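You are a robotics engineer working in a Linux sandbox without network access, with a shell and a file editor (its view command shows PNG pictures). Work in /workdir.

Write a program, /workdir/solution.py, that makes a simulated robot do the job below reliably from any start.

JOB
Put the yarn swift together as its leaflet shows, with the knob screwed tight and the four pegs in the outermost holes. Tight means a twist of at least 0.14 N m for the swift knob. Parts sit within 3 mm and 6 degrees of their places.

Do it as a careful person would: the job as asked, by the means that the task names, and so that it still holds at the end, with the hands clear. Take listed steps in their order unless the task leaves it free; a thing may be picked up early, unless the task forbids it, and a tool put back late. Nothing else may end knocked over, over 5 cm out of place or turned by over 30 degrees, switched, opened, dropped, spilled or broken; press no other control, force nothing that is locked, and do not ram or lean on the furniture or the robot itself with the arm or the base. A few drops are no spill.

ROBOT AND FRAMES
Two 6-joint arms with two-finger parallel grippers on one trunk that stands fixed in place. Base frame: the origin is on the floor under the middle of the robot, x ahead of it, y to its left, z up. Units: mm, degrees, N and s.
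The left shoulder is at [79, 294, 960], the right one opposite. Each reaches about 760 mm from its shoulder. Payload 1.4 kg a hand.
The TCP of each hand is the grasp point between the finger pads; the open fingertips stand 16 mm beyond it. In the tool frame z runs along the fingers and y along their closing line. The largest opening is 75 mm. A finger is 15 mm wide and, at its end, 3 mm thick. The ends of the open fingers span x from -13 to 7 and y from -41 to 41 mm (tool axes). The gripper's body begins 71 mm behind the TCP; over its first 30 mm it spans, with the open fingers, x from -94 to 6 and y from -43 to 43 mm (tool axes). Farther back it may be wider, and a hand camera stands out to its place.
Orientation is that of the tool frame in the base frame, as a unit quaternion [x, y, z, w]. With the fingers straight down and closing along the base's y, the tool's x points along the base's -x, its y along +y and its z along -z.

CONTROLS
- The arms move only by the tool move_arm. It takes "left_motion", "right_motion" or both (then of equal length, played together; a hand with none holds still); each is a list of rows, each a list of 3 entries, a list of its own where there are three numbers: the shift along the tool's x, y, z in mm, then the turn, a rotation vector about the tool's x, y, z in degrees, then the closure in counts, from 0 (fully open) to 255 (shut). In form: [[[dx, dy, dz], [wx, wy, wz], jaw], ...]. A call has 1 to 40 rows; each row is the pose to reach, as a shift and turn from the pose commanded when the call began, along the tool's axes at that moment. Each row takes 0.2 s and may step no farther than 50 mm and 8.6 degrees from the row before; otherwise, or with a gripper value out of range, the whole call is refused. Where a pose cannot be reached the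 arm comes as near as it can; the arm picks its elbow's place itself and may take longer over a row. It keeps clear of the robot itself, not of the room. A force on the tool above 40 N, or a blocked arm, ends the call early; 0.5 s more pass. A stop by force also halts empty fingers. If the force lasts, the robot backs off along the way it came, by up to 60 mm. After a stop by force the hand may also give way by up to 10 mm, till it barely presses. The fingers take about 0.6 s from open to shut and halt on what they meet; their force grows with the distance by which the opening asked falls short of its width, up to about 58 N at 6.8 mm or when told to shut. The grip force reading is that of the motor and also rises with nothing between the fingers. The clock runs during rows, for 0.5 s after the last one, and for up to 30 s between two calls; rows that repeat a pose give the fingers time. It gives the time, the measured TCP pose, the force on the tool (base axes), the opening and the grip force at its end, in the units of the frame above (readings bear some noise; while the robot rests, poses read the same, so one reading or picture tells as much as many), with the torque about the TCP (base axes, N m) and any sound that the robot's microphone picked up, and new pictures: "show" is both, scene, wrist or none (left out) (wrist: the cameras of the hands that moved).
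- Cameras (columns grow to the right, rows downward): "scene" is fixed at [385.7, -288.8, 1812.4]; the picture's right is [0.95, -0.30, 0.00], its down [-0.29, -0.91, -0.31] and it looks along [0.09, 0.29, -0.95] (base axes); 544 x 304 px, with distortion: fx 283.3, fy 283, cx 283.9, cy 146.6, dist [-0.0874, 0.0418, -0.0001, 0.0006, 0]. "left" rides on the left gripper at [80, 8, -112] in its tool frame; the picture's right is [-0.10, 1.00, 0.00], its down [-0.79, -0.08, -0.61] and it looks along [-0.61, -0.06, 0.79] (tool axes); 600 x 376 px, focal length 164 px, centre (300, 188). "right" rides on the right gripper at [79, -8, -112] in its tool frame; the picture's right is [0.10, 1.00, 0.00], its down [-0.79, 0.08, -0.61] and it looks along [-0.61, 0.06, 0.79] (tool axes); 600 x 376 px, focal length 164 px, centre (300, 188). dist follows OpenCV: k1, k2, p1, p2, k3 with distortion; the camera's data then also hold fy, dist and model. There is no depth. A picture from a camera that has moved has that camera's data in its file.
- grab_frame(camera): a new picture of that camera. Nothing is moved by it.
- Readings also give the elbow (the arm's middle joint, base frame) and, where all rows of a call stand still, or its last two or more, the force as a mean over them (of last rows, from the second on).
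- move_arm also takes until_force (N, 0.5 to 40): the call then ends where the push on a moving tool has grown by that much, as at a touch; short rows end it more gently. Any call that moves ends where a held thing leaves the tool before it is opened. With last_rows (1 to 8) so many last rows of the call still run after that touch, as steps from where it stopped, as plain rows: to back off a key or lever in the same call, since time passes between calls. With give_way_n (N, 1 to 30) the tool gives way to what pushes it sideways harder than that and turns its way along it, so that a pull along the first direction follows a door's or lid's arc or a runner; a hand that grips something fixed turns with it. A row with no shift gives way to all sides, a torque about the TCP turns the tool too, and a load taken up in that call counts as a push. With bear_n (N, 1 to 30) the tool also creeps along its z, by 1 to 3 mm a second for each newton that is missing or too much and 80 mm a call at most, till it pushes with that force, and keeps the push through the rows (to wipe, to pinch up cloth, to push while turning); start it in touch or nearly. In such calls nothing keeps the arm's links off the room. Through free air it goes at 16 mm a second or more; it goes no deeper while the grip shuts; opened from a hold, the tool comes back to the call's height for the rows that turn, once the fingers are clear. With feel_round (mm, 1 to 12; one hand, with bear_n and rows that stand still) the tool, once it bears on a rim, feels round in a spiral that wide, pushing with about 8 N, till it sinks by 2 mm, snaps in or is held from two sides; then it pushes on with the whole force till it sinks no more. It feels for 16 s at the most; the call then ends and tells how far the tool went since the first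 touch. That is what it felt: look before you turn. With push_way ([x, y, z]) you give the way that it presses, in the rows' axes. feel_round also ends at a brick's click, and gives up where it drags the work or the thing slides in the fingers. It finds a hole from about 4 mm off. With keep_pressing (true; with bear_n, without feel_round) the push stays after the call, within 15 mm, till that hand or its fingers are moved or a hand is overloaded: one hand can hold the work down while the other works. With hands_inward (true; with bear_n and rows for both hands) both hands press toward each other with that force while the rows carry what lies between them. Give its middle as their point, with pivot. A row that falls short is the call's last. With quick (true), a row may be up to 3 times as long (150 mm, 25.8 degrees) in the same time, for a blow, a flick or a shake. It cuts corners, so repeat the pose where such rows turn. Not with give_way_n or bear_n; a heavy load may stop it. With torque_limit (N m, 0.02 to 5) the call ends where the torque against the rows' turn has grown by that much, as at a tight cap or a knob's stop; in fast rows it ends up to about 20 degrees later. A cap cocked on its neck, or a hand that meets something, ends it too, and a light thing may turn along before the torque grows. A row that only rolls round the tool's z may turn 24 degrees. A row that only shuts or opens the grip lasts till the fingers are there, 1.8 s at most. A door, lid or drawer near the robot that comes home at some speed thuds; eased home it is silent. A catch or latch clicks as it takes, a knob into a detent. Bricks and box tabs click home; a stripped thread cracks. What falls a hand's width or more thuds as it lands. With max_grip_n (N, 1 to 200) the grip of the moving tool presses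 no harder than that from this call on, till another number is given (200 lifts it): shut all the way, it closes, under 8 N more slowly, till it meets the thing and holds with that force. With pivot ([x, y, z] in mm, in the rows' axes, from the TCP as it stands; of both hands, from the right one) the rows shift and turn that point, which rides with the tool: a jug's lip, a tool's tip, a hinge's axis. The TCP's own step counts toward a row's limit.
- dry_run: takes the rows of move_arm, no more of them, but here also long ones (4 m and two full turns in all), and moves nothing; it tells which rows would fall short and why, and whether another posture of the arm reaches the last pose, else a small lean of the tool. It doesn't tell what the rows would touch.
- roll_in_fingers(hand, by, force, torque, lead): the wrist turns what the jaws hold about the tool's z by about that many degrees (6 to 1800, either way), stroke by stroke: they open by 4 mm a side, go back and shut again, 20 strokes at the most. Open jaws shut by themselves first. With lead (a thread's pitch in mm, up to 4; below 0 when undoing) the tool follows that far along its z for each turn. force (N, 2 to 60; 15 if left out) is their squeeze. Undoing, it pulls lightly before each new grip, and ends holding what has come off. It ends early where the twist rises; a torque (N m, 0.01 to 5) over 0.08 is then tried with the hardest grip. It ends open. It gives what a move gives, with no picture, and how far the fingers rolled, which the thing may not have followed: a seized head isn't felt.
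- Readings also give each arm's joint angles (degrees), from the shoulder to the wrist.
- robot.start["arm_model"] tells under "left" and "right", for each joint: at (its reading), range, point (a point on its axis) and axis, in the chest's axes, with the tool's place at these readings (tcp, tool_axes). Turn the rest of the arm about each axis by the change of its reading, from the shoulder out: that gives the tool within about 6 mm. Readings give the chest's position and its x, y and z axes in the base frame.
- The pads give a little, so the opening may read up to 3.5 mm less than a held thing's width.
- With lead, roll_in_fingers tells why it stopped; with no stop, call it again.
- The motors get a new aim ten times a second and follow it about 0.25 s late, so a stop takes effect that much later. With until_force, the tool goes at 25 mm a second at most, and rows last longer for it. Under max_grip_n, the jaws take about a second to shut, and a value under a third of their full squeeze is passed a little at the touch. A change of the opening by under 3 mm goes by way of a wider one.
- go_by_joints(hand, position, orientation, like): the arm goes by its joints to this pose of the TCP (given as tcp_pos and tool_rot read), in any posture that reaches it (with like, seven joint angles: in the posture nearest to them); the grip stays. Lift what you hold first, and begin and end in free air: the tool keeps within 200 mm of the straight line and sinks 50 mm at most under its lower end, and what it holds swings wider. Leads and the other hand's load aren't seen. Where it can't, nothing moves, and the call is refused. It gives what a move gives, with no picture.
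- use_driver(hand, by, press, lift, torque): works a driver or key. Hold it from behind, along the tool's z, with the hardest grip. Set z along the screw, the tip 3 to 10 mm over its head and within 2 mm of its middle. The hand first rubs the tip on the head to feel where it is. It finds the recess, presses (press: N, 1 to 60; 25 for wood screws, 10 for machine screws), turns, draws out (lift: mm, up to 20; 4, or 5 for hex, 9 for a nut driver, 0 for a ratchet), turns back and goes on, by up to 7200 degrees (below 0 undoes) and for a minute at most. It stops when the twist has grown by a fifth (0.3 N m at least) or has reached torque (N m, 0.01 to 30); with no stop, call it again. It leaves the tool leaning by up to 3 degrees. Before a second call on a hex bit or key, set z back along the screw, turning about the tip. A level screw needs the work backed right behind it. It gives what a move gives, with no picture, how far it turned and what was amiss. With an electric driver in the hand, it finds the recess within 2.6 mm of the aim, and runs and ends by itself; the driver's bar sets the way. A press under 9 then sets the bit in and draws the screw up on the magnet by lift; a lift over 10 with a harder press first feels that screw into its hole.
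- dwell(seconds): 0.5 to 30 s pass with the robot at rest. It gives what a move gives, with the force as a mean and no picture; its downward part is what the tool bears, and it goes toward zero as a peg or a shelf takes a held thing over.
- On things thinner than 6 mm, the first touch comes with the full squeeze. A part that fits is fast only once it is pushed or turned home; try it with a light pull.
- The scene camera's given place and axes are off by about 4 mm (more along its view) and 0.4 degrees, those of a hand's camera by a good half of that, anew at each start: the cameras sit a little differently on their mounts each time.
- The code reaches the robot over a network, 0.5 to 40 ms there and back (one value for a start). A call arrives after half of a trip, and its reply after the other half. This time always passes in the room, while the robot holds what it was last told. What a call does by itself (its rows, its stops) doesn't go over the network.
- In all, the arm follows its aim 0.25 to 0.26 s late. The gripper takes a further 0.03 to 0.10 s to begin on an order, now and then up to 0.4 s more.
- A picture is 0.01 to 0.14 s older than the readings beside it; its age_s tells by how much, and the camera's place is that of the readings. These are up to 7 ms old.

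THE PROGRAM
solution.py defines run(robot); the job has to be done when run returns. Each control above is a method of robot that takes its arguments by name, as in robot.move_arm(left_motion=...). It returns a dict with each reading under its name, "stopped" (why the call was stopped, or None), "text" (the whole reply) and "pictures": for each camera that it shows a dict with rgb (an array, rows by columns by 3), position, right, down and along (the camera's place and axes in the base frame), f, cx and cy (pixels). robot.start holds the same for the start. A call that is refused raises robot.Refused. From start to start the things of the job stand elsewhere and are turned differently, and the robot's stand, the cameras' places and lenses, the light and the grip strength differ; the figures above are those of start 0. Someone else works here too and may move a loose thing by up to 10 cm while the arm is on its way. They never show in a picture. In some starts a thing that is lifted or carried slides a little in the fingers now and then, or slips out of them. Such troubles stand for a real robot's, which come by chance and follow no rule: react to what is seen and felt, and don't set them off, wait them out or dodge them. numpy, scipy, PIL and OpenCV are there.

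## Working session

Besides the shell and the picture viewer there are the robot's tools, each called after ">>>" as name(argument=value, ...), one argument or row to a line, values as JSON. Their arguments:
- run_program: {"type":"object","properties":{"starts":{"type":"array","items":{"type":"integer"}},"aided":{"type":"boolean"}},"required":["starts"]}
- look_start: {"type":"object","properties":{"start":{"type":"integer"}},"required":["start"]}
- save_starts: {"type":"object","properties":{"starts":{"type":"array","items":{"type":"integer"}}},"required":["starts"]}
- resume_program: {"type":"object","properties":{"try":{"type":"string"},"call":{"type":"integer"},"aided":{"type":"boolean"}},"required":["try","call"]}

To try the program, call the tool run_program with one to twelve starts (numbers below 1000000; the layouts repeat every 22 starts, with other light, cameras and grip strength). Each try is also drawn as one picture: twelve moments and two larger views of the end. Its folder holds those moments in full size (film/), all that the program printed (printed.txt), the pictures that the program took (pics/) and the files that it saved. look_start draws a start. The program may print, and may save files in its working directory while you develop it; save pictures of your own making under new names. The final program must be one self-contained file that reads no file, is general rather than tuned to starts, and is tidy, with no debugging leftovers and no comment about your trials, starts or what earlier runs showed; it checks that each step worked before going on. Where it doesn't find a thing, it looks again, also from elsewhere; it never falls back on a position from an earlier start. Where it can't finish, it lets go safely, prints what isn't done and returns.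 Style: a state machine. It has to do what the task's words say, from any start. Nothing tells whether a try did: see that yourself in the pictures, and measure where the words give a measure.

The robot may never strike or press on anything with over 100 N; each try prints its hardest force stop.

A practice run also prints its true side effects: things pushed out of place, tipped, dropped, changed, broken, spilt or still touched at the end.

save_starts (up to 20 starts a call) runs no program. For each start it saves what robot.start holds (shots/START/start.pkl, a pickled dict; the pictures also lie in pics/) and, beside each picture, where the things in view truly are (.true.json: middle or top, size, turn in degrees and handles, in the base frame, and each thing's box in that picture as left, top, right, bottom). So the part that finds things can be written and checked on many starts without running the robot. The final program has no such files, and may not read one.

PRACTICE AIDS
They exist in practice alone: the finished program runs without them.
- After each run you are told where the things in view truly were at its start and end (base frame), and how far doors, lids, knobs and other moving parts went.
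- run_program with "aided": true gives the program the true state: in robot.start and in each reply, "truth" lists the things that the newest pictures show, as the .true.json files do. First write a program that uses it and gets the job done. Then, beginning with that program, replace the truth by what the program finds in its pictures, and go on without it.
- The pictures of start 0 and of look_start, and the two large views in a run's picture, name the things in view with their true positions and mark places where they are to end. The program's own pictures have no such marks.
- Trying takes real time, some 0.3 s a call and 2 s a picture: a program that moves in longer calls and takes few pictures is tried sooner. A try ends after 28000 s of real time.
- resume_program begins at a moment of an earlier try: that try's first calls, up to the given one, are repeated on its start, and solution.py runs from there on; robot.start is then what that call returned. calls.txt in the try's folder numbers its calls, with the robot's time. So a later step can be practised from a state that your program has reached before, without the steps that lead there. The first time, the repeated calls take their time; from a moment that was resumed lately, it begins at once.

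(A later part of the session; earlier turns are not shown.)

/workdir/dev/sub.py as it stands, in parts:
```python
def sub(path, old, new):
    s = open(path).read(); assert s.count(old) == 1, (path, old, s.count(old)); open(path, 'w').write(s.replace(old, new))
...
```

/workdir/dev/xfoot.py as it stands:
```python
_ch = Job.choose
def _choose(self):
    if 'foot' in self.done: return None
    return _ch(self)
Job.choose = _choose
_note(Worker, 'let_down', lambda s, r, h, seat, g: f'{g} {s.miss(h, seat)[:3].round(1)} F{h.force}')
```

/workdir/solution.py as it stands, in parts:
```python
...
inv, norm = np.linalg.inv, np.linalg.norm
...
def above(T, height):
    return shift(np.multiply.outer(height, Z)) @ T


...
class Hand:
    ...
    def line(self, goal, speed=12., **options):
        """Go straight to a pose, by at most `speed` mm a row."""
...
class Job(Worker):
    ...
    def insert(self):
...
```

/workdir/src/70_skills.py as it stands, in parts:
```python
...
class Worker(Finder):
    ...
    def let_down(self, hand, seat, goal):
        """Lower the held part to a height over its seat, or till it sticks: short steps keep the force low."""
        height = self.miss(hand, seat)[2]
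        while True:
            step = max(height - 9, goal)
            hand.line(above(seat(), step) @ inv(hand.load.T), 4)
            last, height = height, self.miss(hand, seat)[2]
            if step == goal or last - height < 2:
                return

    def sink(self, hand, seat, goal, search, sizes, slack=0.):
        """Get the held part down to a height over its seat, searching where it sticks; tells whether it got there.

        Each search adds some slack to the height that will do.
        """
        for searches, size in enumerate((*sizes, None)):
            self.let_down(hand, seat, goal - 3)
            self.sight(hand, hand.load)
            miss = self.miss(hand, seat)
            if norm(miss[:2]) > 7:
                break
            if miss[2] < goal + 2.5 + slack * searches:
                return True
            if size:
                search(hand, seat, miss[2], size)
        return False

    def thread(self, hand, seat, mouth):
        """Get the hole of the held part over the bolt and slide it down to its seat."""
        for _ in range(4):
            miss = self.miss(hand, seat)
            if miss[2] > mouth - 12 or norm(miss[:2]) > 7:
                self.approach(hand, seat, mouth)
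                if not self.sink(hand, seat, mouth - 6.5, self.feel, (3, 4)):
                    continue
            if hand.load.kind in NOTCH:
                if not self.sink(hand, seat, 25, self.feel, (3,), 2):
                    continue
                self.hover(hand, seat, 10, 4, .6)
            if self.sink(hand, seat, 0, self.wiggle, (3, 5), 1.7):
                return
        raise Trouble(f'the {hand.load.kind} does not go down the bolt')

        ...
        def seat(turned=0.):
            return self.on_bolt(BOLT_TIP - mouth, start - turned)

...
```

```bash
cd /workdir; dev/lg 048 | grep -E "^0[0-9]+_|fetch (foot|upper)" | sed -E 's/\(.*\) //; s/pick[0-9]* //; s/hover[0-9]*/h/g; s/let_down/d/g; s/^[0-9]+ t[0-9.]+ fetch //' | awk '/^0[0-9]+_/{printf "\n%s ", $0; next}{printf "| %s", $0}'; echo; dev/ex 048_start15 22 72 150 | grep -v hover; dev/ex 048_start5 60 95 150 | grep -v hover
```

```text
048_start0 | foot: >21 h d sink d sink h d sink wiggle d sink
048_start12 | foot: >21 h d sink d sink h d sink wiggle d sink
048_start15 | foot: >22 h d sink d sink feel d sink h d sink d sink h d sink wiggle d sink wiggle d sink
048_start19 | foot: >24 h d sink d sink h d sink wiggle d sink wiggle d sink
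048_start20 | foot: >21 h d sink d sink h d sink wiggle d sink
048_start36 | foot: >23 h d sink d sink h d sink wiggle d sink
048_start37 | foot: >21 h d sink d sink h d sink wiggle d sink
048_start41 | foot: >21 h d sink d sink h d sink wiggle d sink
048_start46 | foot: >21 h d sink d sink h d sink wiggle d sink
048_start5 | foot: >20 | foot: >42 h d sink feel d sink d sink feel d sink h d sink d sink h d sink wiggle d sink wiggle d sink
048_start55 | foot: >21 h d sink d sink h d sink
048_start59 | foot: >23 h d sink d sink h d sink wiggle d sink
  22 r pick      0.92 [ 482. -358.  769.] F[ 2. -0.  2.] w35.6 foot 0.85/63 [ 486.2 -396.   759. ] y-85.0 t0.0
== 22 t54.9 insert foot
  36   let_down 62.5 [ 0.8 -0.2 65.4] F[ 1.1 -0.6  0.4]
  37 r sink      0.88 [497. -51. 834.] F[ 1. -1.  0.] w35.6 foot 0.90/50 [524.3 -23.9 824.3] y44.5 t0.1 miss[ 0.  -0.  -0.1][ 1.   0.7 65.3]
  39   let_down 22 [ 5.2 -1.4 63.1] F[-0.5 -0.4  2.5]
  40 r sink      0.84 [501. -48. 831.] F[-0. -0.  2.] w35.6 foot 0.85/50 [527.7 -20.5 822. ] y44.7 t1.2 miss[ 1.2 -0.1 -0.2][ 0.6  4.5 63. ]
  41   feel [ 0.7  0.1 62.2] F[0.9 0.8 0.7]
  42   let_down 22 [ 4.2 -0.7 62.8] F[-0.8  0.3  1.9]
  43 r sink      0.83 [500. -48. 831.] F[-1.  0.  2.] w35.6 foot 0.84/50 [527.3 -20.7 821.7] y45.2 t1.0 miss[ 1.  -0.3  0.1][ 0.3  3.8 62.7]
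  47   let_down 62.5 [-0.  -0.6 62.2] F[1.3 0.6 0. ]
  48 r sink      0.86 [497. -51. 831.] F[1. 1. 0.] w35.6 foot 0.86/51 [524.3 -23.3 821. ] y44.6 t0.2 miss[-0.1  0.2  0. ][ 0.3  0.7 62. ]
  54   let_down 22 [ 0.1  0.3 21.9] F[-1.3  0.4 -0.6]
  55 r sink      0.82 [496. -50. 790.] F[-1.  0. -1.] w35.6 foot 0.73/54 [523.3 -23.  780.9] y44.6 t0.0 miss[0.  0.  0.1][-0.3  0.1 21.9]
  61   let_down -3 [1.2 0.6 9.9] F[-3.8 -2.   5. ]
  62 r sink      0.78 [497. -51. 778.] F[-4. -2.  5.] w35.6 foot 0.57/58 [524.3 -23.4 768.6] y44.1 t0.4 miss[ 0.1 -0.4 -0.2][0.7 0.6 9.6]
  63   wiggle [-0.3 -1.   9.7] F[4.3 0.7 1.9]
  64   let_down -3 [0.8 0.1 9.7] F[ 0.3 -1.5  4.9]
  65 r sink      0.81 [497. -50. 778.] F[ 0. -2.  5.] w35.6 foot 0.64/58 [524.  -22.9 768.4] y44.2 t0.2 miss[ 0.2  0.1 -0.1][-0.   0.5  9.4]
  66   wiggle [-6.1  2.3 -0.5] F[ 2.6  1.1 -0.8]
  67   let_down -3 [-3.6 -0.  -0.3] F[-1.9 -1.   2.1]
  68 r sink      0.81 [494. -52. 769.] F[-2. -1.  2.] w35.4 foot 0.67/57 [521.  -24.4 759.2] y44.5 t0.5 miss[0.4 0.3 0.6][-0.2 -0.   0.2]
== 69 t130.8 verify foot
  70 r verify    0.81 [497. -50. 770.] F[-2. -1.  1.] w47.6 foot 0.68/62 [520.6 -25.2 759.3] y44.6 t0.5
  60   feel [ 0.6 -1.7 66.3] F[-4.  -2.3 -1.3]
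  61   let_down 22 [ 4.7 -1.2 66.8] F[ 0.2 -0.6  4.2]
  62 r sink      0.83 [445.   5. 834.] F[ 0. -1.  4.] w35.5 foot 0.62/50 [471.3  30.2 825.7] y44.5 t1.3 miss[ 1.3 -0.  -0.3][ 1.4  3.3 66.7]
  69   let_down 62.5 [-0.2 -0.8 63.6] F[-0.1 -0.6  0.6]
  70 r sink      0.83 [442.   2. 833.] F[-0. -1.  1.] w35.5 foot 0.62/49 [467.3  28.1 825.1] y44.8 t1.8 miss[1.8 0.1 0.1][ 0.2 -0.1 66.1]
  76   let_down 22 [-1.9  0.1 22. ] F[-1.4 -1.5 -0.3]
  77 r sink      0.83 [441.   2. 790.] F[-1. -2. -0.] w35.5 foot 0.72/57 [466.5  27.7 780.1] y44.7 t0.5 miss[-0.5 -0.   0.1][ 0.  -1.3 21.1]
  83   let_down -3 [-0.1 -1.   3.7] F[-1.1 -0.8  1.5]
  84 r sink      0.83 [441.   3. 772.] F[-1. -1.  2.] w35.5 foot 0.65/56 [467.1  28.1 763.2] y44.6 t0.6 miss[0.6 0.  0.2][ 0.2 -0.7  4.2]
  85   wiggle [-1.7  1.7  4.1] F[5.  3.4 1.4]
  86   let_down -3 [-1.6  1.   4.3] F[-2.4 -0.4  3.2]
  87 r sink      0.86 [440.   3. 773.] F[-2. -0.  3.] w35.5 foot 0.76/57 [466.2  28.4 763.2] y44.3 t1.8 miss[1.8 0.3 0.3][-0.  -0.9  4.2]
  88   wiggle [-1.2  1.9  2. ] F[3.8 1.5 0.2]
  89   let_down -3 [-0.8  1.   2.9] F[0.3 0.6 2.6]
  90 r sink      0.86 [440.   4. 772.] F[0. 1. 3.] w35.5 foot 0.79/56 [465.9  29.2 761.9] y44.2 t1.2 miss[1.1 0.2 0.4][ 0.1 -1.   2.9]
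== 91 t178.7 verify foot
  92 r verify    0.85 [442.   6. 773.] F[-1. -0.  2.] w47.5 foot 0.71/65 [466.2  29.5 759. ] y44.1 t0.4
```

```bash
cd /workdir; for f in $(grep -l "left the tool" runs/*/log.txt); do echo $f; grep -A14 "^!!.*left the tool" $f | grep -E "^!!|find|planned" | cut -c1-170; done; grep -l "left the tool" runs/*/printed.txt | wc -l
```

```text
runs/044_start18/log.txt
!! 23 foot/insert: the right arm stopped: stopped in row 10 (right hand): the held thing left the tool; the commanded pose is now the measured one ['thread', 'approach', 
  35   find foot True [ 435. -166.  749.] y-30 t0
  35   planned foot r c 1.1 off -38 z19 pitch 30 roll  0 seat 0
runs/044_start7/log.txt
!! 43 foot/insert: the right arm stopped: stopped in row 8 (right hand): the held thing left the tool; the commanded pose is now the measured one ['thread', 'approach', '
  55   find foot True [ 468. -376.  748.] y68 t4
  55   planned foot r c 1.1 off -37 z19 pitch 20 roll  0 seat 0
runs/045_start18/log.txt
!! 119 upper/insert: the left arm stopped: stopped in row 9 (left hand): the held thing left the tool; the commanded pose is now the measured one ['thread', 'approach', '
 131   find upper True [636.  53. 749.] y-88 t0
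 131   planned upper l c 7.5 off -39 z24 pitch 39 roll 12 seat 0
runs/045_start7/log.txt
!! 23 foot/insert: the right arm stopped: stopped in row 10 (right hand): the held thing left the tool; the commanded pose is now the measured one ['thread', 'approach', 
  35   find foot True [ 463. -382.  748.] y69 t4
  35   planned foot r c 1.1 off -37 z19 pitch 20 roll  0 seat 0
!! 47 foot/insert: the right arm stopped: stopped in row 9 (right hand): the held thing left the tool; the commanded pose is now the measured one ['thread', 'approach', '
  59   find foot True [ 459. -397.  748.] y67 t3
  59   planned foot r c 2.0 off  38 z19 pitch 30 roll  0 seat 1
runs/048_start5/log.txt
!! 22 foot/insert: the right arm stopped: stopped in row 10 (right hand): the held thing left the tool; the commanded pose is now the measured one ['thread', 'approach', 
  34   find foot True [ 477. -382.  748.] y-78 t4
  34   planned foot r c 0.8 off -37 z19 pitch 20 roll  0 seat 0
5
```

```bash
cd /workdir; python - <<'E'
import sys; sys.path.insert(0,'dev')
from sub import *
S='src/70_skills.py'
sub(S,"def sink(self, hand, seat, goal, search, sizes, slack=0.):","def sink(self, hand, seat, goal, search=None, sizes=(), slack=0.):")
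sub(S,"if not self.sink(hand, seat, 25, self.feel, (3,), 2):","if not self.sink(hand, seat, 25):")
sub(S,"            hand.line(above(seat(), step) @ inv(hand.load.T), 4)\n","            hand.line(above(seat(), step) @ inv(hand.load.T), 4)\n")
E
echo "_note(Worker, 'let_down', lambda s, r, h, seat, g: f'{g} {s.miss(h, seat)[:3].round(1)} F{h.force}')" >> dev/full.py; sed -i '/let_down/d' dev/xfoot.py; dev/mk dev/head.py dev/full.py; tail -5 solution.py; cp -r src /tmp/src_049
```

```text
    else:
        robot = Rec(robot); b = Job(robot)
    OVERLAY[0] = (robot, 'ov'); t = time.time()
    b.run(); say('END', b.left_to_do(), dict(b.failures), f'real {time.time() - t:.0f} cpu {time.process_time():.0f}')
_note(Worker, 'let_down', lambda s, r, h, seat, g: f'{g} {s.miss(h, seat)[:3].round(1)} F{h.force}')
```

>>> run_program(
  starts=[61,62,63,64,65,66,67,68,69,70,71,81],
)

```text
start 61: the program ran to its end; ended at 854 s after 453 calls; force stops 0; side effects: none; picture: runs/049_start61/film.png
truly, at the start (base frame, mm): cross foot middle [476.0, -322.0, 759.0], turned -111.0 degrees; nylon spacer middle [355.0, -234.0, 755.0], turned 34.0 degrees; wooden washer middle [715.0, -241.0, 746.0], turned -66.0 degrees; swift arm middle [587.0, -47.0, 758.0], turned -90.0 degrees; swift arm middle [648.0, -107.0, 758.0], turned -90.0 degrees; skein peg middle [472.0, 253.0, 816.0], turned -90.0 degrees; skein peg middle [472.0, 203.0, 816.0], turned -90.0 degrees; skein peg middle [472.0, 153.0, 816.0], turned -90.0 degrees; skein peg middle [472.0, 103.0, 816.0], turned -90.0 degrees; swift knob middle [577.0, -431.0, 759.0], turned 43.0 degrees; swift base middle [472.0, -77.0, 790.0], turned -45.0 degrees; blue parts board middle [522.0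, -77.0, 754.0], turned -90.0 degrees
truly, at the end (base frame, mm): cross foot middle [459.0, -79.0, 759.0], turned -137.0 degrees; nylon spacer middle [459.0, -79.0, 780.0], turned 94.0 degrees; wooden washer middle [459.0, -79.0, 815.0], turned -97.0 degrees; swift arm middle [459.0, -80.0, 800.0], turned -137.0 degrees; swift arm middle [459.0, -80.0, 800.0], turned 132.0 degrees; skein peg middle [593.0, -227.0, 856.0], turned -167.0 degrees; skein peg middle [313.0, -217.0, 856.0], turned 144.0 degrees; skein peg middle [604.0, 57.0, 856.0], turned -148.0 degrees; skein peg middle [324.0, 68.0, 856.0], turned 143.0 degrees; swift knob middle [459.0, -79.0, 832.0], turned 110.0 degrees
END [] {} real 1682 cpu 81

start 62: the program ran to its end; ended at 806 s after 460 calls; force stops 0; side effects: none; picture: runs/049_start62/film.png
truly, at the start (base frame, mm): cross foot middle [448.0, -185.0, 759.0], turned 152.0 degrees; nylon spacer middle [474.0, -60.0, 760.0], turned 98.0 degrees; wooden washer middle [478.0, -332.0, 753.0], turned 27.0 degrees; swift arm middle [587.0, 103.0, 758.0], turned -90.0 degrees; swift arm middle [648.0, 43.0, 758.0], turned -90.0 degrees; skein peg middle [472.0, 403.0, 816.0], turned -90.0 degrees; skein peg middle [472.0, 353.0, 816.0], turned -90.0 degrees; skein peg middle [472.0, 303.0, 816.0], turned -90.0 degrees; skein peg middle [472.0, 253.0, 816.0], turned -90.0 degrees; swift knob middle [600.0, -174.0, 759.0], turned 82.0 degrees; swift base middle [472.0, 73.0, 790.0], turned -45.0 degrees; blue parts board middle [522.0, 73.0, 754.0], turned -90.0 degrees
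truly, at the end (base frame, mm): cross foot middle [469.0, 73.0, 759.0], turned -136.0 degrees; nylon spacer middle [469.0, 73.0, 780.0], turned 125.0 degrees; wooden washer middle [469.0, 73.0, 815.0], turned 169.0 degrees; swift arm middle [470.0, 72.0, 800.0], turned -47.0 degrees; swift arm middle [470.0, 72.0, 800.0], turned 43.0 degrees; skein peg middle [615.0, 210.0, 856.0], turned -124.0 degrees; skein peg middle [605.0, -75.0, 856.0], turned -152.0 degrees; skein peg middle [325.0, -65.0, 856.0], turned -22.0 degrees; skein peg middle [334.0, 219.0, 856.0], turned -137.0 degrees; swift knob middle [469.0, 73.0, 832.0], turned 142.0 degrees
END [] {} real 1578 cpu 83

start 63: the program ran to its end; ended at 876 s after 499 calls; force stops 0; side effects: none; picture: runs/049_start63/film.png
truly, at the start (base frame, mm): cross foot middle [510.0, -511.0, 755.0], turned 161.0 degrees; nylon spacer middle [487.0, -413.0, 760.0], turned 62.0 degrees; wooden washer middle [598.0, -384.0, 755.0], turned 112.0 degrees; swift arm middle [587.0, -47.0, 758.0], turned -90.0 degrees; swift arm middle [648.0, -107.0, 758.0], turned -90.0 degrees; skein peg middle [472.0, 253.0, 816.0], turned -90.0 degrees; skein peg middle [472.0, 203.0, 816.0], turned -90.0 degrees; skein peg middle [472.0, 153.0, 816.0], turned -90.0 degrees; skein peg middle [472.0, 103.0, 816.0], turned -90.0 degrees; swift knob middle [416.0, -310.0, 759.0], turned 94.0 degrees; swift base middle [472.0, -77.0, 790.0], turned -45.0 degrees; blue parts board middle [522.0, -77.0, 754.0], turned -90.0 degrees
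truly, at the end (base frame, mm): cross foot middle [466.0, -81.0, 759.0], turned -140.0 degrees; nylon spacer middle [465.0, -81.0, 780.0], turned 86.0 degrees; wooden washer middle [466.0, -80.0, 815.0], turned 129.0 degrees; swift arm middle [465.0, -81.0, 800.0], turned -139.0 degrees; swift arm middle [466.0, -81.0, 800.0], turned 131.0 degrees; skein peg middle [596.0, -232.0, 856.0], turned -142.0 degrees; skein peg middle [314.0, -212.0, 856.0], turned 76.0 degrees; skein peg middle [617.0, 50.0, 856.0], turned 52.0 degrees; skein peg middle [335.0, 71.0, 856.0], turned 164.0 degrees; swift knob middle [465.0, -80.0, 832.0], turned 52.0 degrees
  STOP 88 t: 155.7
left_tcp_pos: [280.3, 324.7, 972.7]
left_tool_rot: [0.029, 0.997, -0.002, 0.078]
left_wrist_force: [0.4, 0.0, 0.5]
left_torque: [0.0, -0.01, -0.02]
left_width: 75.0
left_grip_force: 0.0
left_joint angles: [-5.7, -9.6, 0.0, 114.2, 66.7, 88.6, -8.9]
left_elbow: [36.0, 297.9, 1220.0]
right_tcp
!! 88 lower/insert: the right arm stopped: stopped in row 12 (right hand): the held thing left the tool; the commanded pose is now the measured one ['thread', 'approach', 'travel']
!! 454 inspection/inspect: the arms do not lie over the feet []
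END [] {'lower': 1, 'inspection': 1} real 1660 cpu 86

start 64: the program ran to its end; ended at 846 s after 464 calls; force stops 0; side effects: none; picture: runs/049_start64/film.png
truly, at the start (base frame, mm): cross foot middle [416.0, -418.0, 758.0], turned 103.0 degrees; nylon spacer middle [543.0, -437.0, 757.0], turned 169.0 degrees; wooden washer middle [627.0, -352.0, 755.0], turned -159.0 degrees; swift arm middle [587.0, 3.0, 758.0], turned -90.0 degrees; swift arm middle [648.0, -57.0, 758.0], turned -90.0 degrees; skein peg middle [472.0, 303.0, 816.0], turned -90.0 degrees; skein peg middle [472.0, 253.0, 816.0], turned -90.0 degrees; skein peg middle [472.0, 203.0, 816.0], turned -90.0 degrees; skein peg middle [472.0, 153.0, 816.0], turned -90.0 degrees; swift knob middle [374.0, -207.0, 759.0], turned 41.0 degrees; swift base middle [472.0, -27.0, 790.0], turned -45.0 degrees; blue parts board middle [522.0, -27.0, 754.0], turned -90.0 degrees
truly, at the end (base frame, mm): cross foot middle [469.0, -30.0, 759.0], turned -136.0 degrees; nylon spacer middle [469.0, -30.0, 780.0], turned -135.0 degrees; wooden washer middle [469.0, -30.0, 815.0], turned -161.0 degrees; swift arm middle [469.0, -30.0, 800.0], turned -136.0 degrees; swift arm middle [468.0, -30.0, 800.0], turned 134.0 degrees; skein peg middle [607.0, -174.0, 856.0], turned 123.0 degrees; skein peg middle [325.0, -169.0, 856.0], turned 78.0 degrees; skein peg middle [329.0, 114.0, 856.0], turned 98.0 degrees; skein peg middle [613.0, 109.0, 856.0], turned -35.0 degrees; swift knob middle [469.0, -30.0, 832.0], turned 115.0 degrees
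END [] {} real 1633 cpu 80

start 65: the program ran to its end; ended at 776 s after 434 calls; force stops 0; side effects: none; picture: runs/049_start65/film.png
truly, at the start (base frame, mm): cross foot middle [386.0, -209.0, 759.0], turned -92.0 degrees; nylon spacer middle [559.0, -256.0, 760.0], turned -149.0 degrees; wooden washer middle [600.0, -344.0, 755.0], turned 143.0 degrees; swift arm middle [587.0, 53.0, 758.0], turned -90.0 degrees; swift arm middle [648.0, -7.0, 758.0], turned -90.0 degrees; skein peg middle [472.0, 353.0, 816.0], turned -90.0 degrees; skein peg middle [472.0, 303.0, 816.0], turned -90.0 degrees; skein peg middle [472.0, 253.0, 816.0], turned -90.0 degrees; skein peg middle [472.0, 203.0, 816.0], turned -90.0 degrees; swift knob middle [481.0, -388.0, 755.0], turned 40.0 degrees; swift base middle [472.0, 23.0, 790.0], turned -45.0 degrees; blue parts board middle [522.0, 23.0, 754.0], turned -90.0 degrees
truly, at the end (base frame, mm): cross foot middle [471.0, 23.0, 759.0], turned -136.0 degrees; nylon spacer middle [471.0, 23.0, 780.0], turned -116.0 degrees; wooden washer middle [471.0, 23.0, 815.0], turned 162.0 degrees; swift arm middle [472.0, 23.0, 800.0], turned -137.0 degrees; swift arm middle [472.0, 23.0, 800.0], turned 133.0 degrees; skein peg middle [609.0, -123.0, 856.0], turned -103.0 degrees; skein peg middle [325.0, -113.0, 856.0], turned 144.0 degrees; skein peg middle [335.0, 168.0, 856.0], turned 124.0 degrees; skein peg middle [619.0, 158.0, 856.0], turned 164.0 degrees; swift knob middle [471.0, 23.0, 832.0], turned 156.0 degrees
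END [] {} real 1458 cpu 76

start 66: the program ran to its end; ended at 772 s after 431 calls; force stops 0; side effects: none; picture: runs/049_start66/film.png
truly, at the start (base frame, mm): cross foot middle [373.0, -214.0, 759.0], turned 83.0 degrees; nylon spacer middle [526.0, -386.0, 757.0], turned -2.0 degrees; wooden washer middle [543.0, -237.0, 755.0], turned 76.0 degrees; swift arm middle [587.0, 53.0, 758.0], turned -90.0 degrees; swift arm middle [648.0, -7.0, 758.0], turned -90.0 degrees; skein peg middle [472.0, 353.0, 816.0], turned -90.0 degrees; skein peg middle [472.0, 303.0, 816.0], turned -90.0 degrees; skein peg middle [472.0, 253.0, 816.0], turned -90.0 degrees; skein peg middle [472.0, 203.0, 816.0], turned -90.0 degrees; swift knob middle [565.0, -291.0, 759.0], turned -40.0 degrees
truly, at the end (base frame, mm): cross foot middle [464.0, 26.0, 759.0], turned 44.0 degrees; nylon spacer middle [464.0, 26.0, 780.0], turned 60.0 degrees; wooden washer middle [464.0, 26.0, 815.0], turned 68.0 degrees; swift arm middle [464.0, 26.0, 800.0], turned -137.0 degrees; swift arm middle [464.0, 26.0, 800.0], turned -47.0 degrees; skein peg middle [601.0, -119.0, 856.0], turned 165.0 degrees; skein peg middle [318.0, -111.0, 856.0], turned -169.0 degrees; skein peg middle [327.0, 171.0, 856.0], turned -146.0 degrees; skein peg middle [609.0, 163.0, 856.0], turned -125.0 degrees; swift knob middle [464.0, 26.0, 832.0], turned 38.0 degrees
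END [] {} real 1504 cpu 77

start 67: the program ran to its end; ended at 792 s after 440 calls; force stops 0; side effects: none; picture: runs/049_start67/film.png
truly, at the start (base frame, mm): cross foot middle [391.0, -382.0, 759.0], turned -104.0 degrees; nylon spacer middle [568.0, -408.0, 760.0], turned 27.0 degrees; wooden washer middle [631.0, -457.0, 755.0], turned -116.0 degrees; swift arm middle [587.0, -97.0, 758.0], turned -90.0 degrees; swift arm middle [648.0, -157.0, 758.0], turned -90.0 degrees; skein peg middle [472.0, 203.0, 816.0], turned -90.0 degrees; skein peg middle [472.0, 153.0, 816.0], turned -90.0 degrees; skein peg middle [472.0, 103.0, 816.0], turned -90.0 degrees; skein peg middle [472.0, 53.0, 816.0], turned -90.0 degrees; swift knob middle [536.0, -468.0, 759.0], turned 136.0 degrees
truly, at the end (base frame, mm): cross foot middle [461.0, -125.0, 759.0], turned 44.0 degrees; nylon spacer middle [461.0, -125.0, 780.0], turned 50.0 degrees; wooden washer middle [460.0, -125.0, 815.0], turned -136.0 degrees; swift arm middle [461.0, -125.0, 800.0], turned -137.0 degrees; swift arm middle [461.0, -125.0, 800.0], turned 133.0 degrees; skein peg middle [599.0, -270.0, 856.0], turned -124.0 degrees; skein peg middle [316.0, -262.0, 856.0], turned 127.0 degrees; skein peg middle [606.0, 12.0, 856.0], turned -149.0 degrees; skein peg middle [323.0, 20.0, 856.0], turned -103.0 degrees; swift knob middle [461.0, -125.0, 832.0], turned -163.0 degrees
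END [] {} real 1485 cpu 76

start 68: the program ran to its end; ended at 856 s after 459 calls; force stops 0; side effects: none; picture: runs/049_start68/film.png
truly, at the start (base frame, mm): cross foot middle [472.0, -297.0, 759.0], turned -90.0 degrees; nylon spacer middle [470.0, -486.0, 751.0], turned 75.0 degrees; wooden washer middle [407.0, -216.0, 746.0], turned 119.0 degrees; swift arm middle [637.0, 3.0, 758.0], turned -90.0 degrees; swift arm middle [698.0, -57.0, 758.0], turned -90.0 degrees; skein peg middle [522.0, 303.0, 816.0], turned -90.0 degrees; skein peg middle [522.0, 253.0, 816.0], turned -90.0 degrees; skein peg middle [522.0, 203.0, 816.0], turned -90.0 degrees; skein peg middle [522.0, 153.0, 816.0], turned -90.0 degrees; swift knob middle [531.0, -154.0, 759.0], turned 151.0 degrees; swift base middle [522.0, -27.0, 790.0], turned -45.0 degrees; blue parts board middle [572.0, -27.0, 754.0], turned -90.0 degrees
truly, at the end (base frame, mm): cross foot middle [514.0, -30.0, 759.0], turned -135.0 degrees; nylon spacer middle [513.0, -30.0, 780.0], turned 146.0 degrees; wooden washer middle [514.0, -30.0, 815.0], turned -136.0 degrees; swift arm middle [514.0, -31.0, 800.0], turned -45.0 degrees; swift arm middle [514.0, -30.0, 800.0], turned -136.0 degrees; skein peg middle [658.0, 108.0, 856.0], turned -61.0 degrees; skein peg middle [654.0, -173.0, 856.0], turned -125.0 degrees; skein peg middle [374.0, 112.0, 856.0], turned -57.0 degrees; skein peg middle [370.0, -169.0, 856.0], turned -39.0 degrees; swift knob middle [514.0, -30.0, 832.0], turned -137.0 degrees
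END [] {} real 1553 cpu 86

start 69: the program ran to its end; ended at 801 s after 453 calls; force stops 0; side effects: none; picture: runs/049_start69/film.png
truly, at the start (base frame, mm): cross foot middle [458.0, -543.0, 757.0], turned -151.0 degrees; nylon spacer middle [355.0, -417.0, 755.0], turned -82.0 degrees; wooden washer middle [421.0, -265.0, 755.0], turned 82.0 degrees; swift arm middle [587.0, -97.0, 758.0], turned -90.0 degrees; swift arm middle [648.0, -157.0, 758.0], turned -90.0 degrees; skein peg middle [472.0, 203.0, 816.0], turned -90.0 degrees; skein peg middle [472.0, 153.0, 816.0], turned -90.0 degrees; skein peg middle [472.0, 103.0, 816.0], turned -90.0 degrees; skein peg middle [472.0, 53.0, 816.0], turned -90.0 degrees; swift knob middle [565.0, -433.0, 759.0], turned -147.0 degrees; swift base middle [472.0, -127.0, 790.0], turned -45.0 degrees; blue parts board middle [522.0, -127.0, 754.0], turned -90.0 degrees
truly, at the end (base frame, mm): cross foot middle [463.0, -128.0, 759.0], turned -136.0 degrees; nylon spacer middle [463.0, -128.0, 780.0], turned -95.0 degrees; wooden washer middle [464.0, -128.0, 815.0], turned 51.0 degrees; swift arm middle [463.0, -128.0, 800.0], turned -135.0 degrees; swift arm middle [463.0, -128.0, 800.0], turned 134.0 degrees; skein peg middle [605.0, 13.0, 856.0], turned -147.0 degrees; skein peg middle [321.0, -269.0, 856.0], turned -169.0 degrees; skein peg middle [602.0, -271.0, 856.0], turned -125.0 degrees; skein peg middle [324.0, 15.0, 856.0], turned -54.0 degrees; swift knob middle [463.0, -128.0, 832.0], turned -86.0 degrees
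truly, parts that move: cream kit box right side turns from 90 (shut) to 0 (open) degrees: 0 at the start, 0 to 0 on the way, 0 at the end; cream kit box right back ear turns from 90 (shut) to 0 (open) degrees: 0 at the start, 0 to 0 on the way, 0 at the end
END [] {} real 1533 cpu 81

start 70: the program ran to its end; ended at 785 s after 437 calls; force stops 0; side effects: none; picture: runs/049_start70/film.png
truly, at the start (base frame, mm): cross foot middle [422.0, -347.0, 759.0], turned -90.0 degrees; nylon spacer middle [582.0, -388.0, 760.0], turned -171.0 degrees; wooden washer middle [495.0, -312.0, 755.0], turned -18.0 degrees; swift arm middle [587.0, -47.0, 758.0], turned -90.0 degrees; swift arm middle [648.0, -107.0, 758.0], turned -90.0 degrees; skein peg middle [472.0, 253.0, 816.0], turned -90.0 degrees; skein peg middle [472.0, 203.0, 816.0], turned -90.0 degrees; skein peg middle [472.0, 153.0, 816.0], turned -90.0 degrees; skein peg middle [472.0, 103.0, 816.0], turned -90.0 degrees; swift knob middle [496.0, -246.0, 759.0], turned 152.0 degrees; swift base middle [472.0, -77.0, 790.0], turned -45.0 degrees; blue parts board middle [522.0, -77.0, 754.0], turned -90.0 degrees
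truly, at the end (base frame, mm): cross foot middle [466.0, -78.0, 759.0], turned 44.0 degrees; nylon spacer middle [467.0, -77.0, 780.0], turned -135.0 degrees; wooden washer middle [466.0, -78.0, 815.0], turned -50.0 degrees; swift arm middle [466.0, -78.0, 800.0], turned -137.0 degrees; swift arm middle [466.0, -78.0, 800.0], turned 133.0 degrees; skein peg middle [603.0, -225.0, 856.0], turned -174.0 degrees; skein peg middle [320.0, -215.0, 856.0], turned 168.0 degrees; skein peg middle [612.0, 58.0, 856.0], turned -148.0 degrees; skein peg middle [330.0, 68.0, 856.0], turned 144.0 degrees; swift knob middle [466.0, -78.0, 832.0], turned 159.0 degrees
END [] {} real 1509 cpu 73

start 71: the program ran to its end; ended at 923 s after 525 calls; force stops 0; side effects: none; picture: runs/049_start71/film.png
truly, at the start (base frame, mm): cross foot middle [482.0, -412.0, 757.0], turned 104.0 degrees; nylon spacer middle [513.0, -235.0, 760.0], turned -76.0 degrees; wooden washer middle [575.0, -328.0, 755.0], turned 143.0 degrees; swift arm middle [587.0, 53.0, 758.0], turned -90.0 degrees; swift arm middle [648.0, -7.0, 758.0], turned -90.0 degrees; skein peg middle [472.0, 353.0, 816.0], turned -90.0 degrees; skein peg middle [472.0, 303.0, 816.0], turned -90.0 degrees; skein peg middle [472.0, 253.0, 816.0], turned -90.0 degrees; skein peg middle [472.0, 203.0, 816.0], turned -90.0 degrees; swift knob middle [497.0, -102.0, 759.0], turned -70.0 degrees
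truly, at the end (base frame, mm): cross foot middle [464.0, 17.0, 759.0], turned -140.0 degrees; nylon spacer middle [464.0, 17.0, 780.0], turned -22.0 degrees; wooden washer middle [464.0, 17.0, 815.0], turned -105.0 degrees; swift arm middle [464.0, 18.0, 800.0], turned -51.0 degrees; swift arm middle [464.0, 18.0, 800.0], turned -140.0 degrees; skein peg middle [619.0, 145.0, 856.0], turned 28.0 degrees; skein peg middle [589.0, -138.0, 856.0], turned -131.0 degrees; skein peg middle [339.0, 174.0, 856.0], turned 51.0 degrees; skein peg middle [310.0, -109.0, 856.0], turned -84.0 degrees; swift knob middle [464.0, 17.0, 832.0], turned -88.0 degrees
!! 481 inspection/inspect: the arms do not lie over the feet []
END [] {'inspection': 1} real 1867 cpu 95

start 81: the program ran to its end; ended at 1040 s after 584 calls; force stops 0; side effects: none; picture: runs/049_start81/film.png
truly, at the start (base frame, mm): cross foot middle [483.0, -397.0, 759.0], turned 95.0 degrees; nylon spacer middle [522.0, -179.0, 760.0], turned 97.0 degrees; wooden washer middle [423.0, -149.0, 755.0], turned -72.0 degrees; swift arm middle [637.0, 3.0, 758.0], turned -90.0 degrees; swift arm middle [698.0, -57.0, 758.0], turned -90.0 degrees; skein peg middle [522.0, 303.0, 816.0], turned -90.0 degrees; skein peg middle [522.0, 253.0, 816.0], turned -90.0 degrees; skein peg middle [522.0, 203.0, 816.0], turned -90.0 degrees; skein peg middle [522.0, 153.0, 816.0], turned -90.0 degrees; swift knob middle [638.0, -415.0, 759.0], turned 23.0 degrees
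truly, at the end (base frame, mm): cross foot middle [510.0, -27.0, 759.0], turned -137.0 degrees; nylon spacer middle [510.0, -27.0, 780.0], turned 126.0 degrees; wooden washer middle [510.0, -27.0, 815.0], turned 41.0 degrees; swift arm middle [511.0, -27.0, 800.0], turned -47.0 degrees; swift arm middle [511.0, -27.0, 800.0], turned 43.0 degrees; skein peg middle [658.0, 108.0, 856.0], turned -35.0 degrees; skein peg middle [647.0, -174.0, 856.0], turned -149.0 degrees; skein peg middle [375.0, 120.0, 856.0], turned -12.0 degrees; skein peg middle [364.0, -162.0, 856.0], turned -59.0 degrees; swift knob middle [510.0, -27.0, 832.0], turned 78.0 degrees
END [] {} real 2077 cpu 111
```

```bash
cd /workdir && wc -l src/*.py && cat dev/mk && dev/lg 049 | cut -c1-220 | head -150
```

```text
  124 src/10_math.py
  179 src/20_shapes.py
  215 src/30_vision.py
  356 src/40_hand.py
  199 src/50_bench.py
  238 src/60_find.py
  389 src/70_skills.py
  248 src/80_job.py
 1948 total
#!/bin/bash
cd /workdir; cat src/*.py "$@" > solution.py
049_start61
0 t0 begin survey: 
board [-7. 11.] -0.0 (spacer 16) 
13 t28.6 fetch foot: (rc0.8off-37z19pitch20roll0se) pick4 >21 hover2 let_down sink let_down sink hover2 let_down sink wiggle let_down sink
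49 t95.3 fetch spacer: (rc0.4off-2z19pitch24roll0sea) pick4 >57 hover5 let_down sink let_down sink
83 t144.6 fetch lower: (rc2.3off25z20pitch40roll-3se) pick5 >93 hover2 let_down sink let_down sink
111 t189.3 fetch upper: (rc8.8off38z25pitch29roll-15s)
111 t189.3 bring_in_reach upper: NONE (rc8.9off38z25pitch29roll-15s) NONE pull9
128 t216.5 fetch upper: (rc2.5off38z22pitch30roll-6se) pick5 >140 hover3 let_down sink let_down sink hover let_down sink wiggle let_down sink wiggle let_down sink let_down sink hover let_down sink wiggle let_down sink wi
179 t303.5 fetch washer: (rc2.3off-6z19pitch42roll0sea) pick4 >187 hover3 let_down sink let_down sink wiggle let_down sink
205 t346.6 fetch knob: (rc0.3off-3z19pitch24roll0sea) pick4 >213 hover2 height6
234 t402.3 screw_down tightening: 14 strokes
338 t639.9 fetch peg1: (lc0.1off-0z90pitch35roll0sea) pick4 >347 hover3 measure2
362 t684.2 fetch peg2: (lc0.1off0z90pitch35roll0seat) pick4 >370 hover2 measure2
383 t718.9 fetch peg3: (rc1.2off1z90pitch50roll0seat) pick5 >395 hover2 measure2
408 t766.0 fetch peg4: (rc2.5off1z89pitch60roll0seat) pick4 >416 hover3 measure2
431 t805.1 inspect inspection: turn_arms4
452 t848.3 withdraw inspection: 
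END [] {} real 1682 cpu 81 
049_start62
0 t0 begin survey: 
board [-8. -1.] 0.2 (washer 44) 
13 t26.9 fetch foot: (rc1.0off-38z19pitch30roll0se) pick4 >21 hover5 let_down sink hover4 let_down sink let_down sink hover2 let_down sink
63 t106.0 fetch spacer: (lc0.4off-2z19pitch24roll0sea) pick5 >74 hover4 let_down sink let_down sink
97 t158.4 fetch lower: (lc2.2off16z22pitch30roll6sea) pick5 >108 hover3 let_down sink let_down sink
127 t201.0 fetch upper: (lc10.5off-51z25pitch38roll15)
127 t201.0 bring_in_reach upper: NONE2 pull8
141 t223.2 fetch upper: (lc4.5off-51z21pitch40roll6se) pick5 >152 hover3 let_down sink let_down sink hover let_down sink wiggle let_down sink
175 t279.3 fetch washer: (rc0.5off-2z19pitch30roll0sea) pick4 >184 hover2 let_down sink let_down sink
199 t317.2 fetch knob: (rc0.6off-4z19pitch30roll0sea) pick4 >207 hover5 height3
229 t357.8 screw_down tightening: 14 strokes
339 t605.0 fetch peg1: (lc0.2off0z90pitch35roll0seat) pick4 >347 hover3 measure2
362 t642.1 fetch peg2: (lc0.2off-1z90pitch35roll0sea) pick4 >370 hover4 measure2
387 t680.9 fetch peg3: (lc0.9off1z90pitch45roll0seat) pick4 >395 hover3 measure2
410 t717.4 fetch peg4: (lc1.0off1z90pitch50roll0seat) pick4 >418 hover5 measure3
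439 t763.6 inspect inspection: turn_arms4
459 t801.0 withdraw inspection: 
END [] {} real 1578 cpu 83 
049_start63
0 t0 begin survey: 
board [ 6. -0.] 0.2 (foot 5) 
13 t28.0 fetch foot: (rc0.8off-37z19pitch20roll0se) pick4 >21 hover3 let_down sink let_down sink hover2 let_down sink wiggle let_down sink
50 t95.0 fetch spacer: (rc0.2off-3z19pitch24roll0sea) pick4 >58 hover2 let_down sink let_down sink
78 t137.1 fetch lower: (rc3.1off25z21pitch40roll-6se) pick4 >86 
!! 88 lower/insert: the right arm stopped: stopped in row 12 (right hand): the held thing left the tool; the commanded pose is now the measured one [' 
88 t155.7 recover lower: 
100 t172.8 fetch lower: (rc3.0off25z21pitch40roll-6se) pick4 >108 hover3 let_down sink let_down sink
126 t209.9 fetch upper: (rc11.2off38z27pitch28roll-18)
126 t209.9 bring_in_reach upper: NONE (rc11.4off38z27pitch28roll-18) NONE pull10
145 t239.6 fetch upper: (rc2.7off-29z20pitch40roll-3s) pick4 >154 hover3 let_down sink let_down sink hover2 let_down sink wiggle let_down sink
179 t293.5 fetch washer: (rc0.4off-3z19pitch24roll0sea) pick4 >187 hover4 let_down sink let_down sink
205 t326.3 fetch knob: (rc0.7off-0z19pitch30roll0sea) pick4 >213 hover5 height3
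235 t368.1 screw_down tightening: 14 strokes
338 t604.3 fetch peg1: (lc0.1off-0z90pitch35roll0sea) pick4 >347 hover3 measure2
362 t644.1 fetch peg2: (lc0.2off0z90pitch35roll0seat) pick4 >370 hover3 measure2
385 t677.1 fetch peg3: (rc1.2off1z90pitch50roll0seat) pick5 >397 hover2 measure2
410 t723.9 fetch peg4: (rc2.6off1z89pitch60roll0seat) pick4 >418 hover3 measure2
433 t759.8 inspect inspection: turn_arms4
!! 454 inspection/inspect: the arms do not lie over the feet [] 
454 t803.1 recover inspection: 
454 t803.1 inspect inspection: turn_arms12
498 t870.7 withdraw inspection: 
END [] {'lower': 1, 'inspection': 1} real 1660 cpu 86 
049_start64
0 t0 begin survey: 
board [-3. -3.] 0.0 (spacer 20) 
13 t26.5 fetch foot: (rc0.8off-37z19pitch20roll0se) pick4 >21 hover2 let_down sink let_down sink hover2 let_down sink wiggle let_down sink
48 t99.0 fetch spacer: (rc0.3off-2z19pitch24roll0sea) pick5 >58 hover3 let_down sink let_down sink
79 t143.1 fetch lower: (lc3.7off-51z20pitch40roll3se) pick5 >90 hover2 let_down sink let_down sink
109 t190.3 fetch upper: (rc12.7off39z26pitch38roll-18)
109 t190.3 bring_in_reach upper: (rc18.2off48z26pitch-9roll21s) (rc13.1off39z26pitch38roll-18) NONE pull8
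125 t223.4 fetch upper: (rc4.0off39z21pitch40roll-6se) pick4 >134 hover3 let_down sink let_down sink hover5 let_down sink wiggle let_down sink
165 t284.0 fetch washer: (rc0.6off-4z19pitch30roll0sea) pick4 >173 hover2 let_down sink let_down sink
188 t317.1 fetch knob: (rc0.2off-3z19pitch24roll0sea) pick4 >196 hover3 height4
215 t359.1 screw_down tightening: 14 strokes
324 t599.1 fetch peg1: (lc0.1off0z90pitch35roll0seat) pick4 >333 hover2 measure2
346 t637.3 fetch peg2: (lc0.2off0z90pitch35roll0seat) pick5 >357 hover5 measure2
376 t680.0 fetch peg3: (lc1.1off1z90pitch50roll0seat) pick4 >384 hover3 measure2
400 t720.6 fetch peg4: NONE
400 t720.6 bring_in_reach peg4: NONE2 (lc3.4off1z89pitch60roll0seat) turn_arms4
412 t747.0 fetch peg4: (lc3.4off1z89pitch60roll0seat) pick5 >424 hover4 measure2
441 t792.4 inspect inspection: turn_arms4
463 t840.8 withdraw inspection: 
END [] {} real 1633 cpu 80 
049_start65
0 t0 begin survey: 
board [0. 2.] -0.1 (knob 23) 
13 t26.9 fetch foot: (rc0.9off-37z19pitch20roll0se) pick5 >23 hover3 let_down sink let_down sink hover2 let_down sink
49 t87.8 fetch spacer: (rc0.3off-3z19pitch24roll0sea) pick5 >59 hover3 let_down sink let_down sink
81 t133.5 fetch lower: (lc3.1off15z21pitch40roll6sea) pick5 >92 hover2 let_down sink let_down sink
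110 t180.5 fetch upper: (lc13.4off-67z26pitch38roll18)
110 t180.5 bring_in_reach upper: NONE (lc13.4off-67z26pitch38roll18) NONE pull9
128 t214.4 fetch upper: (rc3.9off39z21pitch40roll-6se) pick5 >139 hover2 let_down sink let_down sink hover2 let_down sink
162 t265.8 fetch washer: (rc0.5off-4z19pitch30roll0sea) pick4 >170 hover2 let_down sink let_down sink
185 t297.7 fetch knob: (rc0.3off-2z19pitch24roll0sea) pick4 >193 hover2 height3
208 t334.3 screw_down tightening: 14 strokes
314 t577.3 fetch peg1: (lc0.1off0z90pitch35roll0seat) pick4 >322 hover2 measure2
335 t610.8 fetch peg2: (lc0.2off0z90pitch35roll0seat) pick4 >343 hover2 measure2
356 t644.2 fetch peg3: (lc0.5off1z90pitch40roll0seat) pick4 >364 hover5 measure5
390 t695.8 fetch peg4: (lc2.9off-1z89pitch60roll0sea) pick4 >398 hover3 measure2
413 t735.4 inspect inspection: turn_arms4
433 t771.5 withdraw inspection: 
END [] {} real 1458 cpu 76 
049_start66
0 t0 begin survey: 
board [-1. -8.] -0.2 (foot 3) (spacer 25) 
13 t24.8 fetch foot: (rc1.0off-38z19pitch30roll0se) pick4 >21 hover2 let_down sink let_down sink hover2 let_down sink
47 t89.0 fetch spacer: (rc0.7off-3z19pitch30roll0sea) pick4 >55 hover2 let_down sink let_down sink
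75 t134.2 fetch lower: (lc3.1off15z21pitch40roll6sea) pick4 >84 hover2 let_down sink let_down sink
102 t179.6 fetch upper: (lc13.3off-67z26pitch38roll18)
102 t179.6 bring_in_reach upper: NONE (lc13.3off-67z26pitch38roll18) NONE pull10
121 t209.8 fetch upper: (lc3.3off-39z21pitch40roll6se) pick4 >130 hover4 let_down sink let_down sink hover2 let_down sink wiggle let_down sink
157 t263.6 fetch washer: (rc0.6off-4z19pitch30roll0sea) pick4 >166 hover3 let_down sink let_down sink wiggle let_down sink
184 t307.0 fetch knob: (rc0.6off-4z19pitch30roll0sea) pick4 >192 hover2 height3
207 t341.0 screw_down tightening: 14 strokes
312 t581.9 fetch peg1: (lc0.1off0z90pitch35roll0seat) pick5 >323 hover2 measure2
336 t616.5 fetch peg2: (lc0.2off0z90pitch35roll0seat) pick4 >344 hover2 measure2
357 t650.1 fetch peg3: (lc0.4off1z90pitch40roll0seat) pick4 >365 hover4 measure2
383 t690.6 fetch peg4: (lc2.5off1z89pitch60roll0seat) pick4 >391 hover5 measure2
410 t732.0 inspect inspection: turn_arms4
430 t767.3 withdraw inspection: 
END [] {} real 1504 cpu 77 
049_start67
0 t0 begin survey: 
board [-1. -2.] -0.3 
13 t26.2 fetch foot: (rc1.0off37z19pitch20roll0sea) pick4 >21 hover2 let_down sink let_down sink hover2 let_down sink wiggle let_down sink wiggle let_down sink
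52 t107.1 fetch spacer: (rc0.2off-3z19pitch24roll0sea) pick5 >62 hover3 let_down sink let_down sink
83 t148.5 fetch lower: (rc1.7off24z21pitch30roll-3se) pick4 >91 hover4 let_down sink let_down sink
111 t193.5 fetch upper: (rc8.4off38z25pitch29roll-15s)
111 t193.5 bring_in_reach upper: (rc9.5off38z25pitch29roll-15s) (rc8.4off38z25pitch29roll-15s) NONE pull9
127 t219.4 fetch upper: (rc1.7off-30z21pitch30roll-3s) pick5 >137 hover3 let_down sink let_down sink hover2 let_down sink wiggle let_down sink
161 t274.2 fetch washer: (rc0.7off-4z19pitch30roll0sea) pick5 >171 hover2 let_down sink let_down sink
186 t308.6 fetch knob: (rc0.2off-3z19pitch24roll0sea) pick4 >194 hover2 height3
209 t341.7 screw_down tightening: 14 strokes
312 t578.2 fetch peg1: (lc0.1off-0z90pitch35roll0sea) pick4 >321 hover5 measure2
340 t620.5 fetch peg2: (lc0.1off-0z90pitch35roll0sea) pick4 >348 hover2 measure2
361 t652.3 fetch peg3: (rc0.5off1z90pitch40roll0seat) pick5 >374 hover2 measure2
388 t704.0 fetch peg4: (rc1.2off1z90pitch50roll0seat) pick5 >399 hover5 measure2
418 t745.8 inspect inspection: turn_arms4
439 t786.5 withdraw inspection: 
END [] {} real 1485 cpu 76 
049_start68
0 t0 begin survey: 
board [6. 2.] 0.3 
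13 t28.5 fetch foot: (rc1.1off37z19pitch20roll0sea) pick4 >21 hover2 let_down sink let_down sink hover2 let_down sink wiggle let_down sink
48 t95.4 fetch spacer: (rc0.3off-3z19pitch24roll0sea) pick4 >56 hover4 let_down sink let_down sink
79 t139.9 fetch lower: (rc11.1off67z25pitch38roll-15)
79 t139.9 bring_in_reach lower: pull
79 t139.9 fetch lower: (rc11.1off67z25pitch38roll-15) pick4 >87 hover3 let_down sink let_down sink wiggle let_down sink
106 t188.5 fetch upper: NONE
```

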